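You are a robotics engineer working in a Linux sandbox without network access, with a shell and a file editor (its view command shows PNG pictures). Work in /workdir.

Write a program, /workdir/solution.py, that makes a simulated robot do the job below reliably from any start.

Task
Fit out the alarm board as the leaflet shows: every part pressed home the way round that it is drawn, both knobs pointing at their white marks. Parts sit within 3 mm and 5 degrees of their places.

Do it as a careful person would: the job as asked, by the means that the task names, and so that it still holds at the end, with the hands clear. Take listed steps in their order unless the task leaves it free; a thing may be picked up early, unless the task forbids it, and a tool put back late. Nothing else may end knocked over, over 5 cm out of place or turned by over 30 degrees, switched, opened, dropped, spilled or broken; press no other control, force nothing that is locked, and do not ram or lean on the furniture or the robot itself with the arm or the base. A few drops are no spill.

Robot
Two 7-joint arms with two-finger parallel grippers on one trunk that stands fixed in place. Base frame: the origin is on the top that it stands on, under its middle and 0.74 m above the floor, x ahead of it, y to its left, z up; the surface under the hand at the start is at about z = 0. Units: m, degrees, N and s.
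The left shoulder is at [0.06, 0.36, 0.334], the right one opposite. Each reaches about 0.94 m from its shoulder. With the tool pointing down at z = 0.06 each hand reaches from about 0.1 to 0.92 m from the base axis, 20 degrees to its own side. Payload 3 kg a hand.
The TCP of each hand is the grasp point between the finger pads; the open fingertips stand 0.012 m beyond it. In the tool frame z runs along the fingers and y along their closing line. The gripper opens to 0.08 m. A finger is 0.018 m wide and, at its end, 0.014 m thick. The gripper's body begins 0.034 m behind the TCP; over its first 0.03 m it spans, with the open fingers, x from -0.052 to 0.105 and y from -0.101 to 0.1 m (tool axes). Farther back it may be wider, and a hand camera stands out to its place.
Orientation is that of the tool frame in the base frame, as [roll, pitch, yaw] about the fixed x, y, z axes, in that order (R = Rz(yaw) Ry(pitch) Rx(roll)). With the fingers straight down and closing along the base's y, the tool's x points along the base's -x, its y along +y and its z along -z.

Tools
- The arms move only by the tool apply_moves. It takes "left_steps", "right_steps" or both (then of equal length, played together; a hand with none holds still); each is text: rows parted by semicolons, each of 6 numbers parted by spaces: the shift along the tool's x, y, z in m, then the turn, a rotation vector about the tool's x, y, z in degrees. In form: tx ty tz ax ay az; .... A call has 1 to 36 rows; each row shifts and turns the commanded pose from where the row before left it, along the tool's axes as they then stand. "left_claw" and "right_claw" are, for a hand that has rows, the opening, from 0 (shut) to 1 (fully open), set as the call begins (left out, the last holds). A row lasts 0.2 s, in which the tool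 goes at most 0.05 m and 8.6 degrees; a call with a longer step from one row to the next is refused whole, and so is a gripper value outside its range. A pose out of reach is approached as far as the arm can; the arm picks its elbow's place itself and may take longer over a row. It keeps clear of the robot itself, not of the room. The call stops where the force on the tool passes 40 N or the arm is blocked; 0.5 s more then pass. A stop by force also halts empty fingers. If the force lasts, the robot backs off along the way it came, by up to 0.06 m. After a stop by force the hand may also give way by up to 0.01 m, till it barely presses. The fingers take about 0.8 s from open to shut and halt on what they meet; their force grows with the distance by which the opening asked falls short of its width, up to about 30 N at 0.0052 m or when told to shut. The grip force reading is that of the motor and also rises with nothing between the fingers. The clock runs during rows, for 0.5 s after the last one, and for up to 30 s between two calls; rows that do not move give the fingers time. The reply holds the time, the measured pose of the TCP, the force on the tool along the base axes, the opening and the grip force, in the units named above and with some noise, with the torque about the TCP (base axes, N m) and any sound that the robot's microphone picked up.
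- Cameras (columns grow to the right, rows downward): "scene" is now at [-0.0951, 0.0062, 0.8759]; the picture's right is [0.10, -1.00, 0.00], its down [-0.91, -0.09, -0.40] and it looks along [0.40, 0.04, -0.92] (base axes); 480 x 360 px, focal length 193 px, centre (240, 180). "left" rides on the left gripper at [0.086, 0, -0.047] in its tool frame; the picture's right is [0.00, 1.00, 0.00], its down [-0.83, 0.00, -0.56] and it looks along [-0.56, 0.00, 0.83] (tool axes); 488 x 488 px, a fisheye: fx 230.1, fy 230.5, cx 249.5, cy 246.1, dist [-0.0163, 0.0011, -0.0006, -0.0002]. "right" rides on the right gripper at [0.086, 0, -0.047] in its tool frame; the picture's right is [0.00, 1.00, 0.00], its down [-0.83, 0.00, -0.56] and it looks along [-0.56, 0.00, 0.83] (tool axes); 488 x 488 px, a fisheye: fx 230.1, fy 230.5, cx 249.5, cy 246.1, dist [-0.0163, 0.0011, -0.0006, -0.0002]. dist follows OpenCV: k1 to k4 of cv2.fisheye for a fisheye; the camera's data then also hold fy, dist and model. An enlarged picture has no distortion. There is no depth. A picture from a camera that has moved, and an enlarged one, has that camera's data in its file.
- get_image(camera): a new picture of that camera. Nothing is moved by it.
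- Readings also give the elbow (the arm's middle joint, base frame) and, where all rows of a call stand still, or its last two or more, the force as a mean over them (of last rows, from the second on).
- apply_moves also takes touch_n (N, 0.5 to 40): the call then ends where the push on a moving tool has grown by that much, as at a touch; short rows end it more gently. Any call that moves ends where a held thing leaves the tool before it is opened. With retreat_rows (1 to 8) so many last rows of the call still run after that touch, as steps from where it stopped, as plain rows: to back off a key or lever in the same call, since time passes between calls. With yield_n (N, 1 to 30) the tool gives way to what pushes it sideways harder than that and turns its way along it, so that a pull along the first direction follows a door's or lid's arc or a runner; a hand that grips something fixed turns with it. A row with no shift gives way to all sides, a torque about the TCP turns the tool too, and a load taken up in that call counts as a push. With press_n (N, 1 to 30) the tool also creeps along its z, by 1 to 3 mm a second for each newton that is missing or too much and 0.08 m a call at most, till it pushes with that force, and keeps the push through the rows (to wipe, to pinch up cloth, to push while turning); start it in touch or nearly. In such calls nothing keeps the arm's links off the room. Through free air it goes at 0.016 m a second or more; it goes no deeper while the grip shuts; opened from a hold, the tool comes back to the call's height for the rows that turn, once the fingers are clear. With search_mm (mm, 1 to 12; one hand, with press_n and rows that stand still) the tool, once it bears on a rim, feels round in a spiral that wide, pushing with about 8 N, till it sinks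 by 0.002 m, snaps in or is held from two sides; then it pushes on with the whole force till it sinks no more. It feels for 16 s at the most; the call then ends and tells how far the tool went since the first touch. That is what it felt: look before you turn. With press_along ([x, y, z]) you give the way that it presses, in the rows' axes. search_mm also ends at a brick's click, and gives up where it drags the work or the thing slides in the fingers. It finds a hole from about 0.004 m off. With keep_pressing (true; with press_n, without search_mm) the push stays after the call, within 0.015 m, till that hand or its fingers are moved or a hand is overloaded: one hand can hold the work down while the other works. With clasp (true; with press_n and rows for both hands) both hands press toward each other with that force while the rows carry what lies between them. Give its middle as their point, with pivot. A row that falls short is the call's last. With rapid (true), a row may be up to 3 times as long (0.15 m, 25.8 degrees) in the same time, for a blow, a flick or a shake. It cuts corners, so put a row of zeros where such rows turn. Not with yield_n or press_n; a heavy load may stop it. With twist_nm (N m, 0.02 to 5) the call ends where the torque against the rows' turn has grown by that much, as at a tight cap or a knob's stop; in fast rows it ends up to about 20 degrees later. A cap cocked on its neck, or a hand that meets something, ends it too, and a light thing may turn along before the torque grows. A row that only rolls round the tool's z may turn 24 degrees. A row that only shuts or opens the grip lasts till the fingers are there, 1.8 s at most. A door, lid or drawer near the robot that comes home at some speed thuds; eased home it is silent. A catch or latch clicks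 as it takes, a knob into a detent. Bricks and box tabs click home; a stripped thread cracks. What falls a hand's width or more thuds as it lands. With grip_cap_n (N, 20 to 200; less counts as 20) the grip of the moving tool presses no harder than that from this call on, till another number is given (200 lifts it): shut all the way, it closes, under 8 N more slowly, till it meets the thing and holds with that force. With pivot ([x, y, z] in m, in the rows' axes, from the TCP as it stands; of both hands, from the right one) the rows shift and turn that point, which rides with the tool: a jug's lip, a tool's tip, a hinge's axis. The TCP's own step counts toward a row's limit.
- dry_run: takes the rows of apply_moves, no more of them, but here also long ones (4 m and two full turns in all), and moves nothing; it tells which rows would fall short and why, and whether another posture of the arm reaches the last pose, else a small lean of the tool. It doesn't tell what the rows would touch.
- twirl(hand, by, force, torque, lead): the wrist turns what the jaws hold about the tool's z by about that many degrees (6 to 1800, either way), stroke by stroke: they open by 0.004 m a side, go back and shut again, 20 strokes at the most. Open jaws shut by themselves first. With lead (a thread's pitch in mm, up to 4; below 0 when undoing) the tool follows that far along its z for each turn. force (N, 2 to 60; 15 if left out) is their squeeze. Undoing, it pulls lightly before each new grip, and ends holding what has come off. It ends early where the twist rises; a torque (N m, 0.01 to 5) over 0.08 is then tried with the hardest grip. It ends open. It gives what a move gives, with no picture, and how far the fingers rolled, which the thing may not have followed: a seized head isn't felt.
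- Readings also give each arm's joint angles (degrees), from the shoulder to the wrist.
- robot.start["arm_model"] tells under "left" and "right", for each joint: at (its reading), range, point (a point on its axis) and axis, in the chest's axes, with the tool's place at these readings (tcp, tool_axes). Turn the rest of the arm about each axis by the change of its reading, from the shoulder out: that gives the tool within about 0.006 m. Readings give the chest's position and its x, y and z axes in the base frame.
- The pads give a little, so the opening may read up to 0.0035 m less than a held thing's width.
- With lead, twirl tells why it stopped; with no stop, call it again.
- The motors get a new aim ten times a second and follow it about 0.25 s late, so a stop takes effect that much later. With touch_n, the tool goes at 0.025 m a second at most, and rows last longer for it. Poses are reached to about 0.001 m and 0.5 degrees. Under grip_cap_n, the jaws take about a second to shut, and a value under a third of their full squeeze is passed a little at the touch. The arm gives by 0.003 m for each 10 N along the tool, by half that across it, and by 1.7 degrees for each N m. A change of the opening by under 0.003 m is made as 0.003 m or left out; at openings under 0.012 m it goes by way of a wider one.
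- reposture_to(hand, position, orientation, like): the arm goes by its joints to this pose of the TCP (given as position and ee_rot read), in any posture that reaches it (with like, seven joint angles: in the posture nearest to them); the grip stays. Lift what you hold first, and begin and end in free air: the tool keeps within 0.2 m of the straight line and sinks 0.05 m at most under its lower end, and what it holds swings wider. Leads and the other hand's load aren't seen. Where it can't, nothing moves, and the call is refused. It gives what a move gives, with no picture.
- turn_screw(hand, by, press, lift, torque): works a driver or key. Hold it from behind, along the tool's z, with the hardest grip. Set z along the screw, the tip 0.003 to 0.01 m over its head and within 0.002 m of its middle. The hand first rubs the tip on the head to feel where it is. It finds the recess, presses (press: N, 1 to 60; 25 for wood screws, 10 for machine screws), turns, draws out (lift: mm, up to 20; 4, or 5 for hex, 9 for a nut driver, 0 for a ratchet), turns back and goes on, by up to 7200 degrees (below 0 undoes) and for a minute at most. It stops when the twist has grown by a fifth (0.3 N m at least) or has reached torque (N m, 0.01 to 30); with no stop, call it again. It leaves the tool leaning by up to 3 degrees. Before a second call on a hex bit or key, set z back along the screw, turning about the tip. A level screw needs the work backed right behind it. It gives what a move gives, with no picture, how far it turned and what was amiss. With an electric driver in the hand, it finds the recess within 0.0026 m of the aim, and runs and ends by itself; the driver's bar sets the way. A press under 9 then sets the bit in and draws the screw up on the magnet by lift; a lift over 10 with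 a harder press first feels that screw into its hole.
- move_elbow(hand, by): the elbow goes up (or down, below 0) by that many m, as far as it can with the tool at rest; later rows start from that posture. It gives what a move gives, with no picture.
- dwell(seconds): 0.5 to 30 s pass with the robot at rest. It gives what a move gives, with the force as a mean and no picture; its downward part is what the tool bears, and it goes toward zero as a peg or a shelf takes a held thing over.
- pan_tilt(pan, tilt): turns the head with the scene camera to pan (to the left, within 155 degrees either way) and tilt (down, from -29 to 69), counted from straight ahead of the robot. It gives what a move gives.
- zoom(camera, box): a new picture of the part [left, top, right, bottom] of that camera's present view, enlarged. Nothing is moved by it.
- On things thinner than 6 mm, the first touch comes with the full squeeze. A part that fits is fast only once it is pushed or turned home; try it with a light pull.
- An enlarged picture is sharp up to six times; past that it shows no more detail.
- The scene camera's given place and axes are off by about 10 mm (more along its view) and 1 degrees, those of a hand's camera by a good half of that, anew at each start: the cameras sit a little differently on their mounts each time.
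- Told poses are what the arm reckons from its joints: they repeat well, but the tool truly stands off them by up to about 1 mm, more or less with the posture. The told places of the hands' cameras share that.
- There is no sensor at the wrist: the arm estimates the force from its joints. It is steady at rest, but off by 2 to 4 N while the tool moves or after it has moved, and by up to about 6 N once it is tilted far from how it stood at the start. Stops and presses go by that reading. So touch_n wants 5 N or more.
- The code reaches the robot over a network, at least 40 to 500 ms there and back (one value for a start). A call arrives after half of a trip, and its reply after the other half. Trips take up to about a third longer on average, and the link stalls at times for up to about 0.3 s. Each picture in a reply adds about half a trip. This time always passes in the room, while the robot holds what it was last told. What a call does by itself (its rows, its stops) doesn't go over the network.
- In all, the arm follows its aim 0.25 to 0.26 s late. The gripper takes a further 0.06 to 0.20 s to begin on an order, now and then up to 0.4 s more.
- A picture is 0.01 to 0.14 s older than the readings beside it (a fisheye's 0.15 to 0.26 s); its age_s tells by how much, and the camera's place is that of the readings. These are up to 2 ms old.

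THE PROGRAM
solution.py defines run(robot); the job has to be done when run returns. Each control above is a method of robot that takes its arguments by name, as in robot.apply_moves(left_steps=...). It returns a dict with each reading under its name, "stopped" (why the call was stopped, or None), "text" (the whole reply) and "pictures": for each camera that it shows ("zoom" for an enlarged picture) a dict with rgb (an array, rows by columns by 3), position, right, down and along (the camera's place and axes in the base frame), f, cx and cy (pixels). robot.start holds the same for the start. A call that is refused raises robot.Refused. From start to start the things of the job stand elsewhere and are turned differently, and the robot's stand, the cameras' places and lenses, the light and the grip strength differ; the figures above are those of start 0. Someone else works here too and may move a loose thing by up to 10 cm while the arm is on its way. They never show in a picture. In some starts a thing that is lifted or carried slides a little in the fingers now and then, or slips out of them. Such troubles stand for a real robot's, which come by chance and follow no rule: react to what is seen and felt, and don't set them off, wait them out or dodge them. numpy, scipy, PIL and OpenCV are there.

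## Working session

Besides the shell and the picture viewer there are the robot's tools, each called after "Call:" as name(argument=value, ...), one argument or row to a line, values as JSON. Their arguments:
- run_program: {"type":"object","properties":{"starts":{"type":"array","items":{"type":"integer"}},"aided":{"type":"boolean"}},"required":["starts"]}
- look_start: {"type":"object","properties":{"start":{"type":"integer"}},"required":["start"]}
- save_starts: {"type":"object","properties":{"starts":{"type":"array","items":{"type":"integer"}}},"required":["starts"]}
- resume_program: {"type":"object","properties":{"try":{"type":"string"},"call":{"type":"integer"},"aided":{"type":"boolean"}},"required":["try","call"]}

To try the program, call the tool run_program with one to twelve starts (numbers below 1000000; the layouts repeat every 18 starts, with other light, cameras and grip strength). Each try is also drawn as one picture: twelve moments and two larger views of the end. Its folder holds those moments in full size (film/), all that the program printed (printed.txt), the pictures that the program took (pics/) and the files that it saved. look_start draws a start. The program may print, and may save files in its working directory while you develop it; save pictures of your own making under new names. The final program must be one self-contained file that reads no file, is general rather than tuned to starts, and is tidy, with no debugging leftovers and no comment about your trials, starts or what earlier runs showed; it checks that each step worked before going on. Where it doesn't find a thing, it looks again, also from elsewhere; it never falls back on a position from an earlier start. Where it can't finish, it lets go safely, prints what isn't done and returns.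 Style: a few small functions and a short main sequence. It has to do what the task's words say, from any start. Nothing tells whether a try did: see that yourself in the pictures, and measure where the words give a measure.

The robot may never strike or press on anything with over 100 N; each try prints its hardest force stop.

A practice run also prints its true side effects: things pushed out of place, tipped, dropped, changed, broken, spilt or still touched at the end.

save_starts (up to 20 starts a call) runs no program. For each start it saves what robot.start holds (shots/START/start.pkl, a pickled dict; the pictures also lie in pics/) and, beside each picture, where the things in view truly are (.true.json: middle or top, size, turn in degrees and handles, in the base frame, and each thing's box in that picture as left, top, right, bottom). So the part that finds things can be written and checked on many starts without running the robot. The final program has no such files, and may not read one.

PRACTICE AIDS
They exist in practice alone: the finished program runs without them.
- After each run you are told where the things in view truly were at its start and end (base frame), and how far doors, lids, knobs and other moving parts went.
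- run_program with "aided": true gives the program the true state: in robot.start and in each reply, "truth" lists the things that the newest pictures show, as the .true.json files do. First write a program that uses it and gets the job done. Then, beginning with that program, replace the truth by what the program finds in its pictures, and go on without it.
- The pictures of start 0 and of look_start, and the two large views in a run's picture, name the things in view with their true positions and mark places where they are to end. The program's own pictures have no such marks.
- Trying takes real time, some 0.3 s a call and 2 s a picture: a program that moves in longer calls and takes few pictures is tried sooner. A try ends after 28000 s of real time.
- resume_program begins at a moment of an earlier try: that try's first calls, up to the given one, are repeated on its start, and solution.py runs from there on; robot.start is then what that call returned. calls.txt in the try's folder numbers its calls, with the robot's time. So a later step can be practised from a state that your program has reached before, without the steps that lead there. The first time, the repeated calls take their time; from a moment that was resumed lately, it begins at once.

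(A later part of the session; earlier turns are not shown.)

```bash
cd /workdir && ls && wc -l src/*.py && cat src/kinem.py src/arm.py
```

```text
base.py
build.sh
cat.py
debug.py
ed.py
exp4.py
mont.py
old
pics
rp.py
runs
shots
solution.py
src
start0
t11.py
t12.py
t13.py
t14.py
t15.py
t16.py
t17.py
t20.py
t9.py
tmp
tools.py
tr.sh
trace.txt
  169 src/arm.py
   85 src/fit.py
   87 src/geo.py
  224 src/job.py
   68 src/kinem.py
  250 src/look.py
   95 src/models.py
   92 src/plan.py
  100 src/search.py
   98 src/shape.py
   98 src/view.py
  122 src/world.py
 1488 total
from geo import *
# ---------------------------------------------------------------- arm kinematics

def spins(axis, angles):
    cross = np.cross(np.eye(3), axis)
    return np.eye(3) + np.sin(angles)[:, None, None] * cross + (1 - np.cos(angles))[:, None, None] * cross @ cross


def angle_about(axis, a, b):
    """The turn about an axis that takes a toward b."""
    return np.arctan2(np.cross(a, b) @ axis, (a * b).sum(-1) - (a @ axis) * (b @ axis))


def two_turns(first, second, a, b, branch):
    """The turns about two square axes that together take a to b; nan where there are none."""
    between = (b @ first)[..., None] * first + (a @ second)[..., None] * second
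    rest = (a * a).sum(-1) - (between * between).sum(-1)
    between = between + (branch * np.sqrt(np.where(rest < 0, np.nan, rest)))[:, None] * np.cross(first, second)
    return angle_about(first, between, b), angle_about(second, a, between)


class Kinematics:
    """Forward and inverse kinematics of one arm, for many postures at once."""

    def __init__(self, start, side):
        model, chest = start["arm_model"][side], np.array(start["chest position"])
        self.rest, self.limits = np.radians(model["at"]), np.radians(model["range"]).T
        self.points, self.axes = np.array(model["point"]) + chest, unit(np.array(model["axis"]))
        self.tool = frame(np.array(model["tool_axes"]).T, model["tcp"] + chest)

    def forward(self, q):
        """For rows of joint angles: the tool's poses, and the middles of balls that cover the arm from the elbow on."""
        T, points, axes = np.tile(np.eye(4), (len(q), 1, 1)), [], []
        for point, axis, change in zip(self.points, self.axes, (q - self.rest).T):
            points.append(T[:, :3, :3] @ point + T[:, :3, 3])
            axes.append(T[:, :3, :3] @ axis)
            T[:, :3, :3] = T[:, :3, :3] @ spins(axis, change)
            T[:, :3, 3] = points[-1] - T[:, :3, :3] @ point
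        T = T @ self.tool
        balls = [points[3] + part * (points[4] - points[3]) + side * 0.06 * axes[3 if part < 0.5 else 5]
                 for part in (0, 0.35, 0.7, 1) for side in (-1, 1)]
        return T, np.stack(balls + [points[6] - back * T[:, :3, 2] for back in (-0.02, 0.07, 0.13)], 1)

    def postures(self, pose):
        """Rows of joint angles that reach a pose, found for each degree of the last joint."""
        (shoulder, _, _, elbow, wrist, _, hand), axes = self.points, self.axes
        last, wrist_branch, shoulder_branch = (grid.ravel() for grid in np.meshgrid(
            np.arange(*self.limits[:, 6], np.radians(1)) - self.rest[6], (-1, 1), (-1, 1)))
        whole = pose @ inverse(self.tool)
        seen = spins(axes[6], last) @ (apply(inverse(whole), shoulder) - hand) + hand - wrist
        fore, upper = wrist - elbow, shoulder - elbow
        cosine = (fore @ fore + upper @ upper - (seen * seen).sum(1)) / (2 * np.linalg.norm(fore) * np.linalg.norm(upper))
        bent = angle_about(axes[3], fore, upper)
        bend = bent - np.sign(bent) * np.arccos(np.where(np.abs(cosine) < 0.985, cosine, np.nan))
        lower = [bend, *two_turns(axes[4], axes[5], seen, spins(axes[3], -bend) @ upper - fore, wrist_branch), last]
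        R = whole[:3, :3]
        for axis, change in zip(axes[:2:-1], lower[::-1]):
            R = R @ spins(axis, -change)
        swing, lean = two_turns(axes[0], axes[1], axes[2], R @ axes[2], shoulder_branch)
        roll = angle_about(axes[2], axes[1], spins(axes[1], -lean) @ spins(axes[0], -swing) @ R @ axes[1])
        q = (np.array([swing, lean, roll, *lower]).T + self.rest - self.limits[0]) % (2 * np.pi) + self.limits[0]
        return q[((q > self.limits[0] + 0.06) & (q < self.limits[1] - 0.06)).all(1)]

    def strain(self, q):
        """How awkward postures are: near a joint's limit, or with the elbow or the wrist swung out."""
        gap = np.minimum(q - self.limits[0], self.limits[1] - q)
        near = np.maximum(0, 1 - gap / np.radians([20, 20, 20, 12, 20, 20, 25]))
        return (near ** 2 + [0.03, 0, 0.25, 0, 0.08, 0, 0.01] * q ** 2).sum(1)
from world import *
from view import *
from kinem import *
# ---------------------------------------------------------------- an arm with its gripper and camera

LIFT = 0.055
GIVE = 0.3 * MM  # how far the arm yields to one newton
MOUNT = np.array([0.086, 0, -0.047])  # the camera in the tool's frame
STILL = np.zeros((1, 6))


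class Trouble(Exception):
    """A step did not work."""


class NoWay(Trouble):
    """An arm cannot get to a posture."""


def snapped(reply):
    return any(sound in str(reply.get("heard")) for sound in ("snap", "click"))


def raised(tool, height):
    """The tool drawn back as steeply as it can be without its fingers moving sideways."""
    return shift(*height * unit(UP - tool[2, 1] * tool[:3, 1])) @ tool


class Arm:
    def __init__(self, robot, side):
        self.robot, self.side, self.kinematics = robot, side, Kinematics(robot.start, side)
        self.read(robot.start)
        self.lens = robot.start["pictures"][side]
        self.camera = frame((inverse(self.pose) @ camera_pose(self.lens))[:3, :3], MOUNT)
        self.correction, self.table_colour = np.eye(4), None
        y = self.kinematics.points[0, 1]
        self.parking, self.other_shoulder = shift(0.36, y, 0.55) @ DOWN, np.array([[0.06, k - y, 0.334] for k in (-0.06, 0.06)])
        self.part, self.held = None, None

    def read(self, reply, aim=None):
        """Takes in a reply. Where the tool got to its aim, that is more exact than the reading."""
        attitude = Rotation.from_euler("xyz", reply[self.side + "_ee_rot"], degrees=True)
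        self.pose = frame(attitude.as_matrix(), reply[self.side + "_position"])
        if aim is not None and distance(aim, self.pose) < 2 * MM and angle(inverse(aim) @ self.pose) < 1.5:
            self.pose = aim
        self.joints, self.width = np.radians(reply[self.side + "_joint angles"]), reply[self.side + "_gripper_width"]
        return reply

    def move(self, rows, aim=None, **options):
        options[self.side + "_steps"] = "; ".join(" ".join(f"{value:.6f}" for value in row) for row in rows)
        return self.read(self.robot.apply_moves(**options), aim)

    def grip(self, width):
        self.move(STILL, self.pose, **{self.side + "_claw": float(np.clip(width / 0.08, 0, 1))})

    def slide(self, target, step=0.012, **options):
        """Moves the tool straight to a pose."""
        change = inverse(self.pose) @ target
        count = int(min(35, max(np.linalg.norm(change[:3, 3]) / step, angle(change) / 4))) + 1
        spin = rotvec(change) / count
        return self.move([np.r_[change[:3, 3] / count @ twist(np.r_[0, 0, 0, k * spin])[:3, :3], np.degrees(spin)]
                          for k in range(count)], target, **options)

    def arrive(self, target, **options):
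        """Moves the tool straight to a pose that it should reach freely."""
        reply = self.slide(target, **options)
        if reply["stopped"] or distance(self.pose, target) > 3 * MM:
            raise Trouble(f"the {self.side} hand did not get through")

    def press(self, force, **options):
        """Pushes down and takes the load off again. Tells whether something snapped in.

        Under load the arm gives way outward, so the push leans a little toward its shoulder.
        """
        up = unit(UP + 0.15 * unit((self.pose[:3, 3] - self.kinematics.points[0]) * [1, 1, 0])) @ self.pose[:3, :3]
        reply = self.move(STILL.repeat(10, 0), press_n=force, press_along=(-up).tolist(), **options)
        load = reply[self.side + "_contact_force"][2]
        if load > 6:
            self.move(np.tile(np.r_[up * GIVE * (load - 3) / 2, 0, 0, 0], (2, 1)))
        return snapped(reply)

    def room(self, balls, terrain):
        apart = np.linalg.norm(balls[:, :, None] - self.other_shoulder, axis=3).min((1, 2))
        return np.minimum(terrain.headroom(balls), apart - 0.145)

    def reach(self, pose, terrain, like=None):
        """The cost of the best posture for a pose, infinite if there is none, and its joint angles."""
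        options = self.kinematics.postures(pose)
        costs = self.kinematics.strain(options) + (0 if like is None else ((options - like) ** 2).sum(1))
        best = np.argsort(costs)[:90:3]
        if not len(best):
            return np.inf, None
        room = self.room(self.kinematics.forward(options[best])[1], terrain)
        costs = costs[best] + np.where(room < 0, np.inf, np.maximum(0, 1 - room / 0.04))
        return costs.min(), options[best[costs.argmin()]]

    def reach_down(self, pose, terrain):
        """The same for a pose that is approached from above; the joint angles are those up there."""
        cost, low = self.reach(pose, terrain)
        if cost > 2.5:
            return np.inf, None
        more, high = self.reach(raised(pose, LIFT), terrain, low)
        return (cost + more if more < cost + 1 else np.inf), high

    def route(self, goal, lift, pull):
        """Postures on a straight way to a goal, kept up by lift and drawn toward the robot by pull."""
        first, last = self.kinematics.forward(np.array([self.joints, goal]))[0][:, :3, 3]
        count = int(max(np.linalg.norm(last - first) / 0.18, np.abs(goal - self.joints).max() / 1.2, pull > 0)) + 1
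        stops = []
        for share in np.linspace(0, 1, count + 1):
            between, point = self.joints + share * (goal - self.joints), first + share * (last - first)
            pose = self.kinematics.forward(between[None])[0][0]
            pose[:3, 3] = point[0] - pull * np.sin(np.pi * share), point[1], max(point[2], min(first[2], last[2]) + lift)
            if 0 < share < 1 or pose[2, 3] > point[2] + 0.01:
                options = self.kinematics.postures(pose)
                stops.append(options[((options - between) ** 2).sum(1).argmin()] if len(options) else between)
        return [*stops, goal]

    def risk(self, stops, terrain):
        """A cost for the stretches of a route that come close to something; infinite if it would touch."""
        path = np.concatenate([np.linspace(a, b, int(np.abs(b - a).max() / 0.025) + 2) for a, b in zip([self.joints, *stops], stops)])
        tools, balls = self.kinematics.forward(path)
        load = apply(self.held, self.part.shape.corners) if self.part else np.zeros((0, 3))
        near, far = terrain.clearance(tools, np.r_[HAND_POINTS, finger_points(self.width), load], (5, 20))
        room = self.room(balls, terrain)
        touching = (near < 3 * MM) | (room < -5 * MM)
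        return np.inf if touching[touching.argmin():].any() else np.sum((far < 0.014) | (room < 0.01))

    def travel(self, goal, terrain):
        """Takes the arm to a posture by the safest of several routes."""
        ways = [(lift, pull) for lift in (0, 0.03, 0.07, 0.14, 0.26) for pull in (0, 0.08, -0.08)]
        for _ in range(3):
            routes = [self.route(goal, *way) for way in ways]
            risks = [self.risk(stops, terrain) + 40 * lift + 30 * abs(pull) for stops, (lift, pull) in zip(routes, ways)]
            if min(risks) == np.inf:
                break
            try:
                for joints in routes[np.argmin(risks)]:
                    self.swing(joints)
                return
            except self.robot.Refused:
                del ways[np.argmin(risks)]
        raise NoWay(f"the {self.side} arm found no way")

    def swing(self, joints):
        pose = self.kinematics.forward(joints[None])[0][0]
        attitude = Rotation.from_matrix(pose[:3, :3]).as_euler("xyz", degrees=True)
        reply = self.read(self.robot.reposture_to(hand=self.side, position=pose[:3, 3].tolist(), orientation=attitude.tolist(),
                                                  like=np.degrees(joints).tolist()), pose)
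        if reply["stopped"]:
            raise Trouble(f"the {self.side} arm was stopped on its way")

    def park(self, terrain):
        if distance(self.pose, self.parking) > 0.01:
            options = self.kinematics.postures(self.parking)
            self.travel(options[self.kinematics.strain(options).argmin()], terrain)

    def picture(self, point, radius):
        """An enlarged view of what lies within a radius of a point."""
        self.read(self.robot.dwell(seconds=0.5))
        seen = apply(inverse(self.pose @ self.correction @ self.camera), point)
        half = int(np.clip(self.lens["f"] * np.arctan(radius / np.linalg.norm(seen)), 41, 140))
        middle = self.lens["f"] * np.arccos(unit(seen)[2]) * unit(seen[:2]) + [self.lens["cx"], self.lens["cy"]]
        column, row = np.clip(middle, half, len(self.lens["rgb"]) - half).astype(int).tolist()
        picture = self.robot.zoom(camera=self.side, box=[column - half, row - half, column + half, row + half])["pictures"]["zoom"]
        self.pose[:3, 3] = picture["position"] - self.pose[:3, :3] @ MOUNT
        fingers = [(FINGER, self.pose @ turn("z", way) @ shift(0, self.width / 2)) for way in (0, 180)]
        view = View(picture, seen[2], self.pose, fingers).correct(self.correction)
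        return view if self.table_colour is None else view.balance(self.table_colour)
```

```bash
cd /workdir && cat src/plan.py src/job.py
```

```text
from look import *
# ---------------------------------------------------------------- choosing how to hold and where to put

# The turns about the closing line by which a part may differ from upright when it is set down, and their costs.
LEANS = {0: 8, 4: 8.5, -4: 8.5, 8: 9.5, -8: 9.5, 90: 16, -90: 16}
FLAT = Terrain(np.zeros(CELLS, np.float32), [])


def grips(part, yaws, width, x, z, half, leeway):
    """Poses of the tool in a part's frame for one of its GRIPS, as the part now lies, and their costs."""
    frames, costs = chain([(shift(x * MM, 0, z * MM) @ turn("z", yaw), 0) for yaw in yaws],
                          [(shift(along * MM), 0.06 * abs(along)) for along in np.unique(np.linspace(-leeway, leeway, 5))],
                          [(turn("y", tilt) @ DOWN, 0) for tilt in range(-180, 180, 10 if yaws is ROUND else 4)],
                          [(shift(0, 0, (deep - half - 12) * MM), (6 / deep) ** 2) for deep in (2.4, 3, 3.8, 5, 6.5, 8.5, 11, 14)
                           if deep < half + 9])
    tools = part.pose @ frames
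    usable = (slant(tools) < 56) & (np.abs(tools[:, 2, 1]) < 0.72)
    frames, costs = frames[usable], costs[usable] + slant(tools[usable]) / 60 + 3 * tools[usable, 2, 1] ** 2
    across, sideways, deep = np.moveaxis((part.shape.edges[::2, 0] - frames[:, None, :3, 3]) @ frames[:, :3, :3], 2, 0) / MM
    blocked = (deep < -30) | ((np.abs(across) < 10) & (deep < 13) & (np.abs(sideways) > width / 2 + 0.3))
    return frames, np.where(blocked.any(1), np.inf, costs)


def seatings(world, part, frames, width, terrain, costs):
    """For each of a part's seats and each way of holding it: the tool's pose and its cost."""
    tools = world.seats(part)[:, None] @ frames
    return tools, np.array([terrain.crowding(row, width, costs + np.where(slant(row) < 26, (slant(row) / 14) ** 2, np.inf))
                            for row in tools])


def rests(shape, frames, width, costs):
    """For each of the LEANS and each way of holding a shape: the tool's pose to set it down on the origin, and its cost."""
    poses = np.tile(np.eye(4), (len(LEANS), len(frames), 1, 1))
    for row, lean in zip(poses, LEANS):
        row[:, :3, :3] = Rotation.from_rotvec(np.radians(lean) * frames[:, :3, 1]).as_matrix()
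        row[:, :2, 3], row[:, 2, 3] = -row[:, :2, :3] @ shape.centre, -(row[:, 2, :3] @ shape.corners.T).min(1)
    tools = poses @ frames
    return tools, np.array([FLAT.crowding(row, width, costs + cost + slant(row) / 60) for row, cost in zip(tools, LEANS.values())])


def choose_grasp(job, part):
    """The arm, its posture above the part, the tool's pose in the part's frame and the width that suit best.

    Best is a hold in which the part goes straight home; next best one in which it can be stood upright.
    """
    terrain, options = job.world.terrain(without=part), []
    for row in GRIPS[part.name]:
        (frames, costs), width = grips(part, *row), row[1] * MM
        costs = terrain.crowding(part.pose @ frames, width, costs)
        frames, costs = frames[costs < np.inf], costs[costs < np.inf]
        if len(frames):
            homes, homing = seatings(job.world, part, frames, width, terrain, costs)
            resting_costs = rests(part.shape, frames, width, costs)[1].min(0)
            least = np.minimum(homing.min(0), resting_costs)

            def onward(arm, k):
                found = job.choices([arm], homes[:, k], homing[:, k], terrain, Arm.reach_down)
                return min([resting_costs[k] + 0.5] + [choice[0] for choice in found]) - least[k]
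            options += [(cost, arm, joints, frames[k], width) for cost, arm, k, joints
                        in job.choices(job.arms, part.pose @ frames, least, terrain, Arm.reach_down, onward)[:1] if cost < np.inf]
    if not options:
        raise Trouble("no hand can take it")
    return min(options, key=lambda option: option[0])[1:]


def choose_seat(job, arm):
    """The posture above the seat that suits the held part best and the number of that seat, or None."""
    terrain = job.world.terrain()
    tools, costs = seatings(job.world, arm.part, raised_hold(arm), arm.width, terrain, np.zeros(1))
    for _, _, number, joints in job.choices([arm], tools[:, 0], costs[:, 0], terrain, Arm.reach_down):
        return joints, number


def raised_hold(arm):
    return shift(0, 0, 0.8 * MM) @ inverse(arm.held)[None]


def choose_rest(job, arm):
    """A posture and the tool's pose below it to set the held part down on a free spot."""
    terrain, shape = job.world.terrain(), arm.part.shape
    spots = floor_spots(terrain, (0.33, 0), (0.2, 0.5), 0.02)
    tight, roomy = (terrain.height(spots, margin) - terrain.height(spots, -margin) < MM
                    for margin in (int(shape.radius / MM) + extra for extra in (3, 18)))
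    places = np.where(tight, 1.5 * ~roomy, np.inf) + 2 * np.linalg.norm(spots - arm.pose[:3, 3], axis=1)
    places += 5 * np.linalg.norm(spots - [0.33, job.world.fixtures[BOARD][1, 3], 0], axis=1)
    holds, costs = (row[:, 0] for row in rests(shape, inverse(arm.held)[None], arm.width, np.zeros(1)))
    tools, costs = chain([(shift(*spots[k]), places[k]) for k in np.argsort(places)[:60]],
                         [(turn("z", yaw), 0) for yaw in range(0, 360, 24)], [(holds[k], costs[k]) for k in np.argsort(costs)[:3]])
    costs = terrain.crowding(tools, arm.width, costs + 3 * (tools @ arm.held)[:, 0, 2] ** 2)
    for _, _, k, joints in job.choices([arm], tools, costs, terrain, Arm.reach_down):
        return joints, tools[k]
    raise Trouble("there is no free spot for it")
from plan import *
# ---------------------------------------------------------------- the job

class Job:
    """The robot, what it knows of the table, and which arm is at work."""

    def __init__(self, robot):
        self.robot, self.world = robot, World()
        self.arms, self.active = [Arm(robot, side) for side in ("left", "right")], None
        self.failures, self.unsure = [], False
        for arm in self.arms:
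            arm.slide(shift(-0.03, 0, 0.37 - arm.pose[2, 3]) @ arm.pose, 0.04)
            arm.park(FLAT)
        self.head = Head(robot)

    def use(self, arm):
        """Parks the arm at work unless it is this one."""
        if self.active not in (None, arm):
            self.active.park(self.world.terrain())
        self.active = arm

    def choices(self, arms, tools, costs, terrain, reach, onward=lambda arm, index: 0):
        """The cheapest of the poses that an arm reaches, as (cost, arm, index, posture). Poses that have failed cost more."""
        found, best = [], np.inf
        for index in np.argsort(costs):
            if costs[index] >= best:
                break
            for arm in arms:
                strain, joints = reach(arm, tools[index], terrain)
                if strain < np.inf:
                    failed = sum(other is arm and np.abs((tool - tools[index]) * [1, 1, 1, 20]).max() < 0.3 for other, tool in self.failures)
                    cost = costs[index] + strain + 0.3 * (arm is not self.active) + 3 * failed + onward(arm, index)
                    found.append((cost, arm, index, joints))
                    best = min(best, cost)
        return sorted(found, key=lambda choice: choice[0])

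    @contextlib.contextmanager
    def aiming(self, arm, tool):
        """Remembers a pose of the tool if the steps toward it fail."""
        self.failures.append((arm, tool))
        yield
        self.failures.pop()


def check_hold(job, arm):
    """Looks at how the part sits between the fingers."""
    shape, pose = arm.part.shape, arm.pose @ arm.held
    view = arm.picture(apply(pose, shape.centre), shape.radius + 0.012)
    if arm.width < 0.01:
        arm.part.lost_at, arm.part = arm.pose[:3, 3], None
        raise Trouble("a part slipped out")
    others = job.world.things(without=TRUNK)
    guesses = [(pose, [0.6, 0.6, 0.6, 1, 2, 1.5], 0.06)]
    guesses += [(guess, [3, 1, 3, 2, 10, 3], 0) for guess in (pose, polish(shape, pose, [view], [4, 4, 4, 10, 10, 10])[0])]
    if arm.part.name == "siren":
        guesses += [(pose @ turn("z", yaw), [0.6, 0.6, 0.6, 3, 3, 10], 0.05) for yaw in range(-45, 45, 15)]
    fits = [(*fit(shape, guess, [view], spread, others, (2, 1, 0.5, 0.3, 0.2), arm.pose), bonus) for guess, spread, bonus in guesses]
    pose, share, _ = max(fits, key=lambda row: row[1] + row[2] + evidence(shape, row[0], [view], others))
    if share < 0.4:
        raise Trouble("it does not show in the hand")
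    arm.held = inverse(arm.pose) @ pose


def take_hold(job, part):
    """Closes a hand on a part, after a last look at it. Gives that arm."""
    arm, joints, grip, width = choose_grasp(job, part)
    job.use(arm)
    with job.aiming(arm, part.pose @ grip):
        arm.travel(joints, job.world.terrain())
        arm.grip(width + 2 * GAP)
        view = arm.picture(part.middle, part.shape.radius + 0.015)
        pose, share = fit(part.shape, part.pose, [view], [0.7, 0.7, 0.4, 1, 1, 1.5], job.world.things(without=part), (2, 1, 0.5, 0.3))
        if share < 0.45:
            raise Trouble("it is not where it was")
        arm.arrive(raised(pose @ grip, 0.03))
        arm.arrive(pose @ grip, step=0.004, touch_n=9)
        arm.grip(0)
        if abs(arm.width + 0.7 * MM - width) > 1.6 * MM:
            arm.grip(width + 2 * GAP)
            raise Trouble("the fingers missed it")
    arm.part, arm.held, part.pose, part.plugged = part, inverse(arm.pose) @ pose, None, None
    return arm


def let_go(job, arm):
    """Opens the fingers and draws the hand back."""
    job.world.put(arm.part, arm.pose @ arm.held)
    arm.part = None
    arm.grip(arm.width + 2 * GAP + MM)
    arm.slide(raised(arm.pose, LIFT))


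def set_down(job, arm):
    joints, tool = choose_rest(job, arm)
    with job.aiming(arm, tool):
        arm.travel(joints, job.world.terrain())
        rest = tool @ arm.held
        check_hold(job, arm)
        tool = shift(0, 0, np.subtract(*(apply(T, arm.part.shape.corners)[:, 2].min() for T in (rest, tool @ arm.held)))) @ tool
        arm.arrive(shift(0, 0, 0.004) @ tool)
    arm.slide(shift(0, 0, -MM) @ tool, step=0.0008, touch_n=5)
    let_go(job, arm)


def line_up(job, arm, seat, height):
    """Brings the held part over its seat by a look at it and at the board. Gives the tool's pose with the part home."""
    check_hold(job, arm)
    view = arm.picture(apply(job.world.fixtures[BOARD], seat[:3, 3]), 0.07)
    view.fingers.append((arm.part.shape, arm.pose @ arm.held))
    board = refit(job.world, BOARD, [view], (3, 1.5, 0.7, 0.4, 0.3))
    if board is None:
        raise Trouble("the board is not where it was")
    home = frame((level(board) @ seat)[:3, :3], apply(board, seat[:3, 3])) @ inverse(arm.held)
    arm.arrive(shift(0, 0, height) @ home)
    return home


def insert(job, arm, joints, number):
    """Presses the held part into one of its seats and lets go."""
    world, part = job.world, arm.part
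    seat = inverse(world.fixtures[BOARD]) @ world.seats(part)[number]
    with job.aiming(arm, world.fixtures[BOARD] @ seat @ inverse(arm.held)):
        arm.travel(joints, world.terrain())
        line_up(job, arm, seat, 0.013)
        for _ in range(3):
            home = line_up(job, arm, seat, 0.011)
            touch = arm.slide(shift(0, 0, -MM) @ home, step=0.0012, touch_n=6)
            part.pressed = snapped(touch) or arm.press(25) or arm.press(25, search_mm=3)
            if part.pressed or arm.pose[2, 3] - home[2, 3] < 3.5 * MM:
                arm.held = inverse(arm.pose) @ world.seats(part)[number]
                return let_go(job, arm)
            arm.slide(shift(0, 0, 0.013) @ home)
        raise Trouble(f"the {part.name} does not go in")


def adjust(job, part):
    """Takes hold of a part that is in its socket and presses it once more; a knob that is down is turned to its mark."""
    _, high, _, turned = job.world.misfit(part)
    arm = take_hold(job, part)
    if part.name == "knob" and part.pressed and high < 1.2 * MM:
        arm.slide(arm.pose @ arm.held @ turn("z", -turned) @ inverse(arm.held))
    else:
        arm.press(30)
        part.pressed = True
    let_go(job, arm)


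def is_home(world, part, views):
    """Whether views show a part, which has been pressed, in its seat."""
    board = refit(world, BOARD, views, (2, 1, 0.5, 0.3))
    if board is None or part.plugged is None:
        return False
    pose, share = fit(part.shape, board @ part.plugged, views, [0.3, 0.3, 3, 3, 3, 8], world.things(without=part), (3, 2, 1, 0.5, 0.3))
    if share > 0.5:
        world.put(part, level(board) @ inverse(board) @ pose)
    aside, high, tipped, turned = world.misfit(part)
    return part.pressed and share > 0.5 and aside < 1.5 * MM and high < 1.2 * MM and tipped < 3 and abs(turned) < (2 if part.name == "knob" else 4)


def advance(job, part):
    """Takes a part one step on: home, or down again so that it is easier to take. Tells whether it is seen to be home."""
    if part.pose is None:
        hunt(job, part)
    views = examine(job, part)
    if part.plugged is None:
        arm = take_hold(job, part)
        arm.arrive(shift(0, 0, LIFT) @ arm.pose)
        check_hold(job, arm)
        way = choose_seat(job, arm)
        insert(job, arm, *way) if way else set_down(job, arm)
    elif is_home(job.world, part, views):
        return True
    else:
        adjust(job, part)
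    return part.plugged is not None and is_home(job.world, part, [job.active.picture(part.middle, 0.06)])


def back_off(job):
    """Gets the hand at work clear and empty, with what it held set down."""
    arm = job.active
    if arm:
        if arm.pose[2, 3] < 0.075:
            arm.slide(raised(arm.pose, 0.08 - arm.pose[2, 3]))
        if arm.part and arm.width > 0.01:
            set_down(job, arm)
        arm.part = None


def persist(job, tries, step, *args):
    """Repeats a step till it tells that it is done; after any trouble, all is looked for anew."""
    for _ in range(tries):
        try:
            if job.unsure:
                back_off(job)
                (survey if job.head.calibrated else overview)(job)
                job.unsure = False
            if step(job, *args):
                return True
        except (Trouble, job.robot.Refused) as trouble:
            print("Trying again:", trouble)
            job.unsure = True
    return False


def get_ready(job):
    overview(job)
    for arm in job.arms:
        calibrate_hand(job, arm)
    calibrate_head(job)
    survey(job)
    return True


def run(robot):
    job = Job(robot)
    parts = job.world.parts
    if persist(job, 4, get_ready):
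        for part in parts + [part for part in parts if part.name == "knob"]:  # knobs turn freely, so they are checked again
            part.done = persist(job, 10, advance, part)
    with contextlib.suppress(Trouble, robot.Refused):
        back_off(job)
        job.use(None)
    missing = [part.name for part in parts if not part.done]
    print("Not done: " + ", ".join(missing) if missing else "All parts are home.")
```

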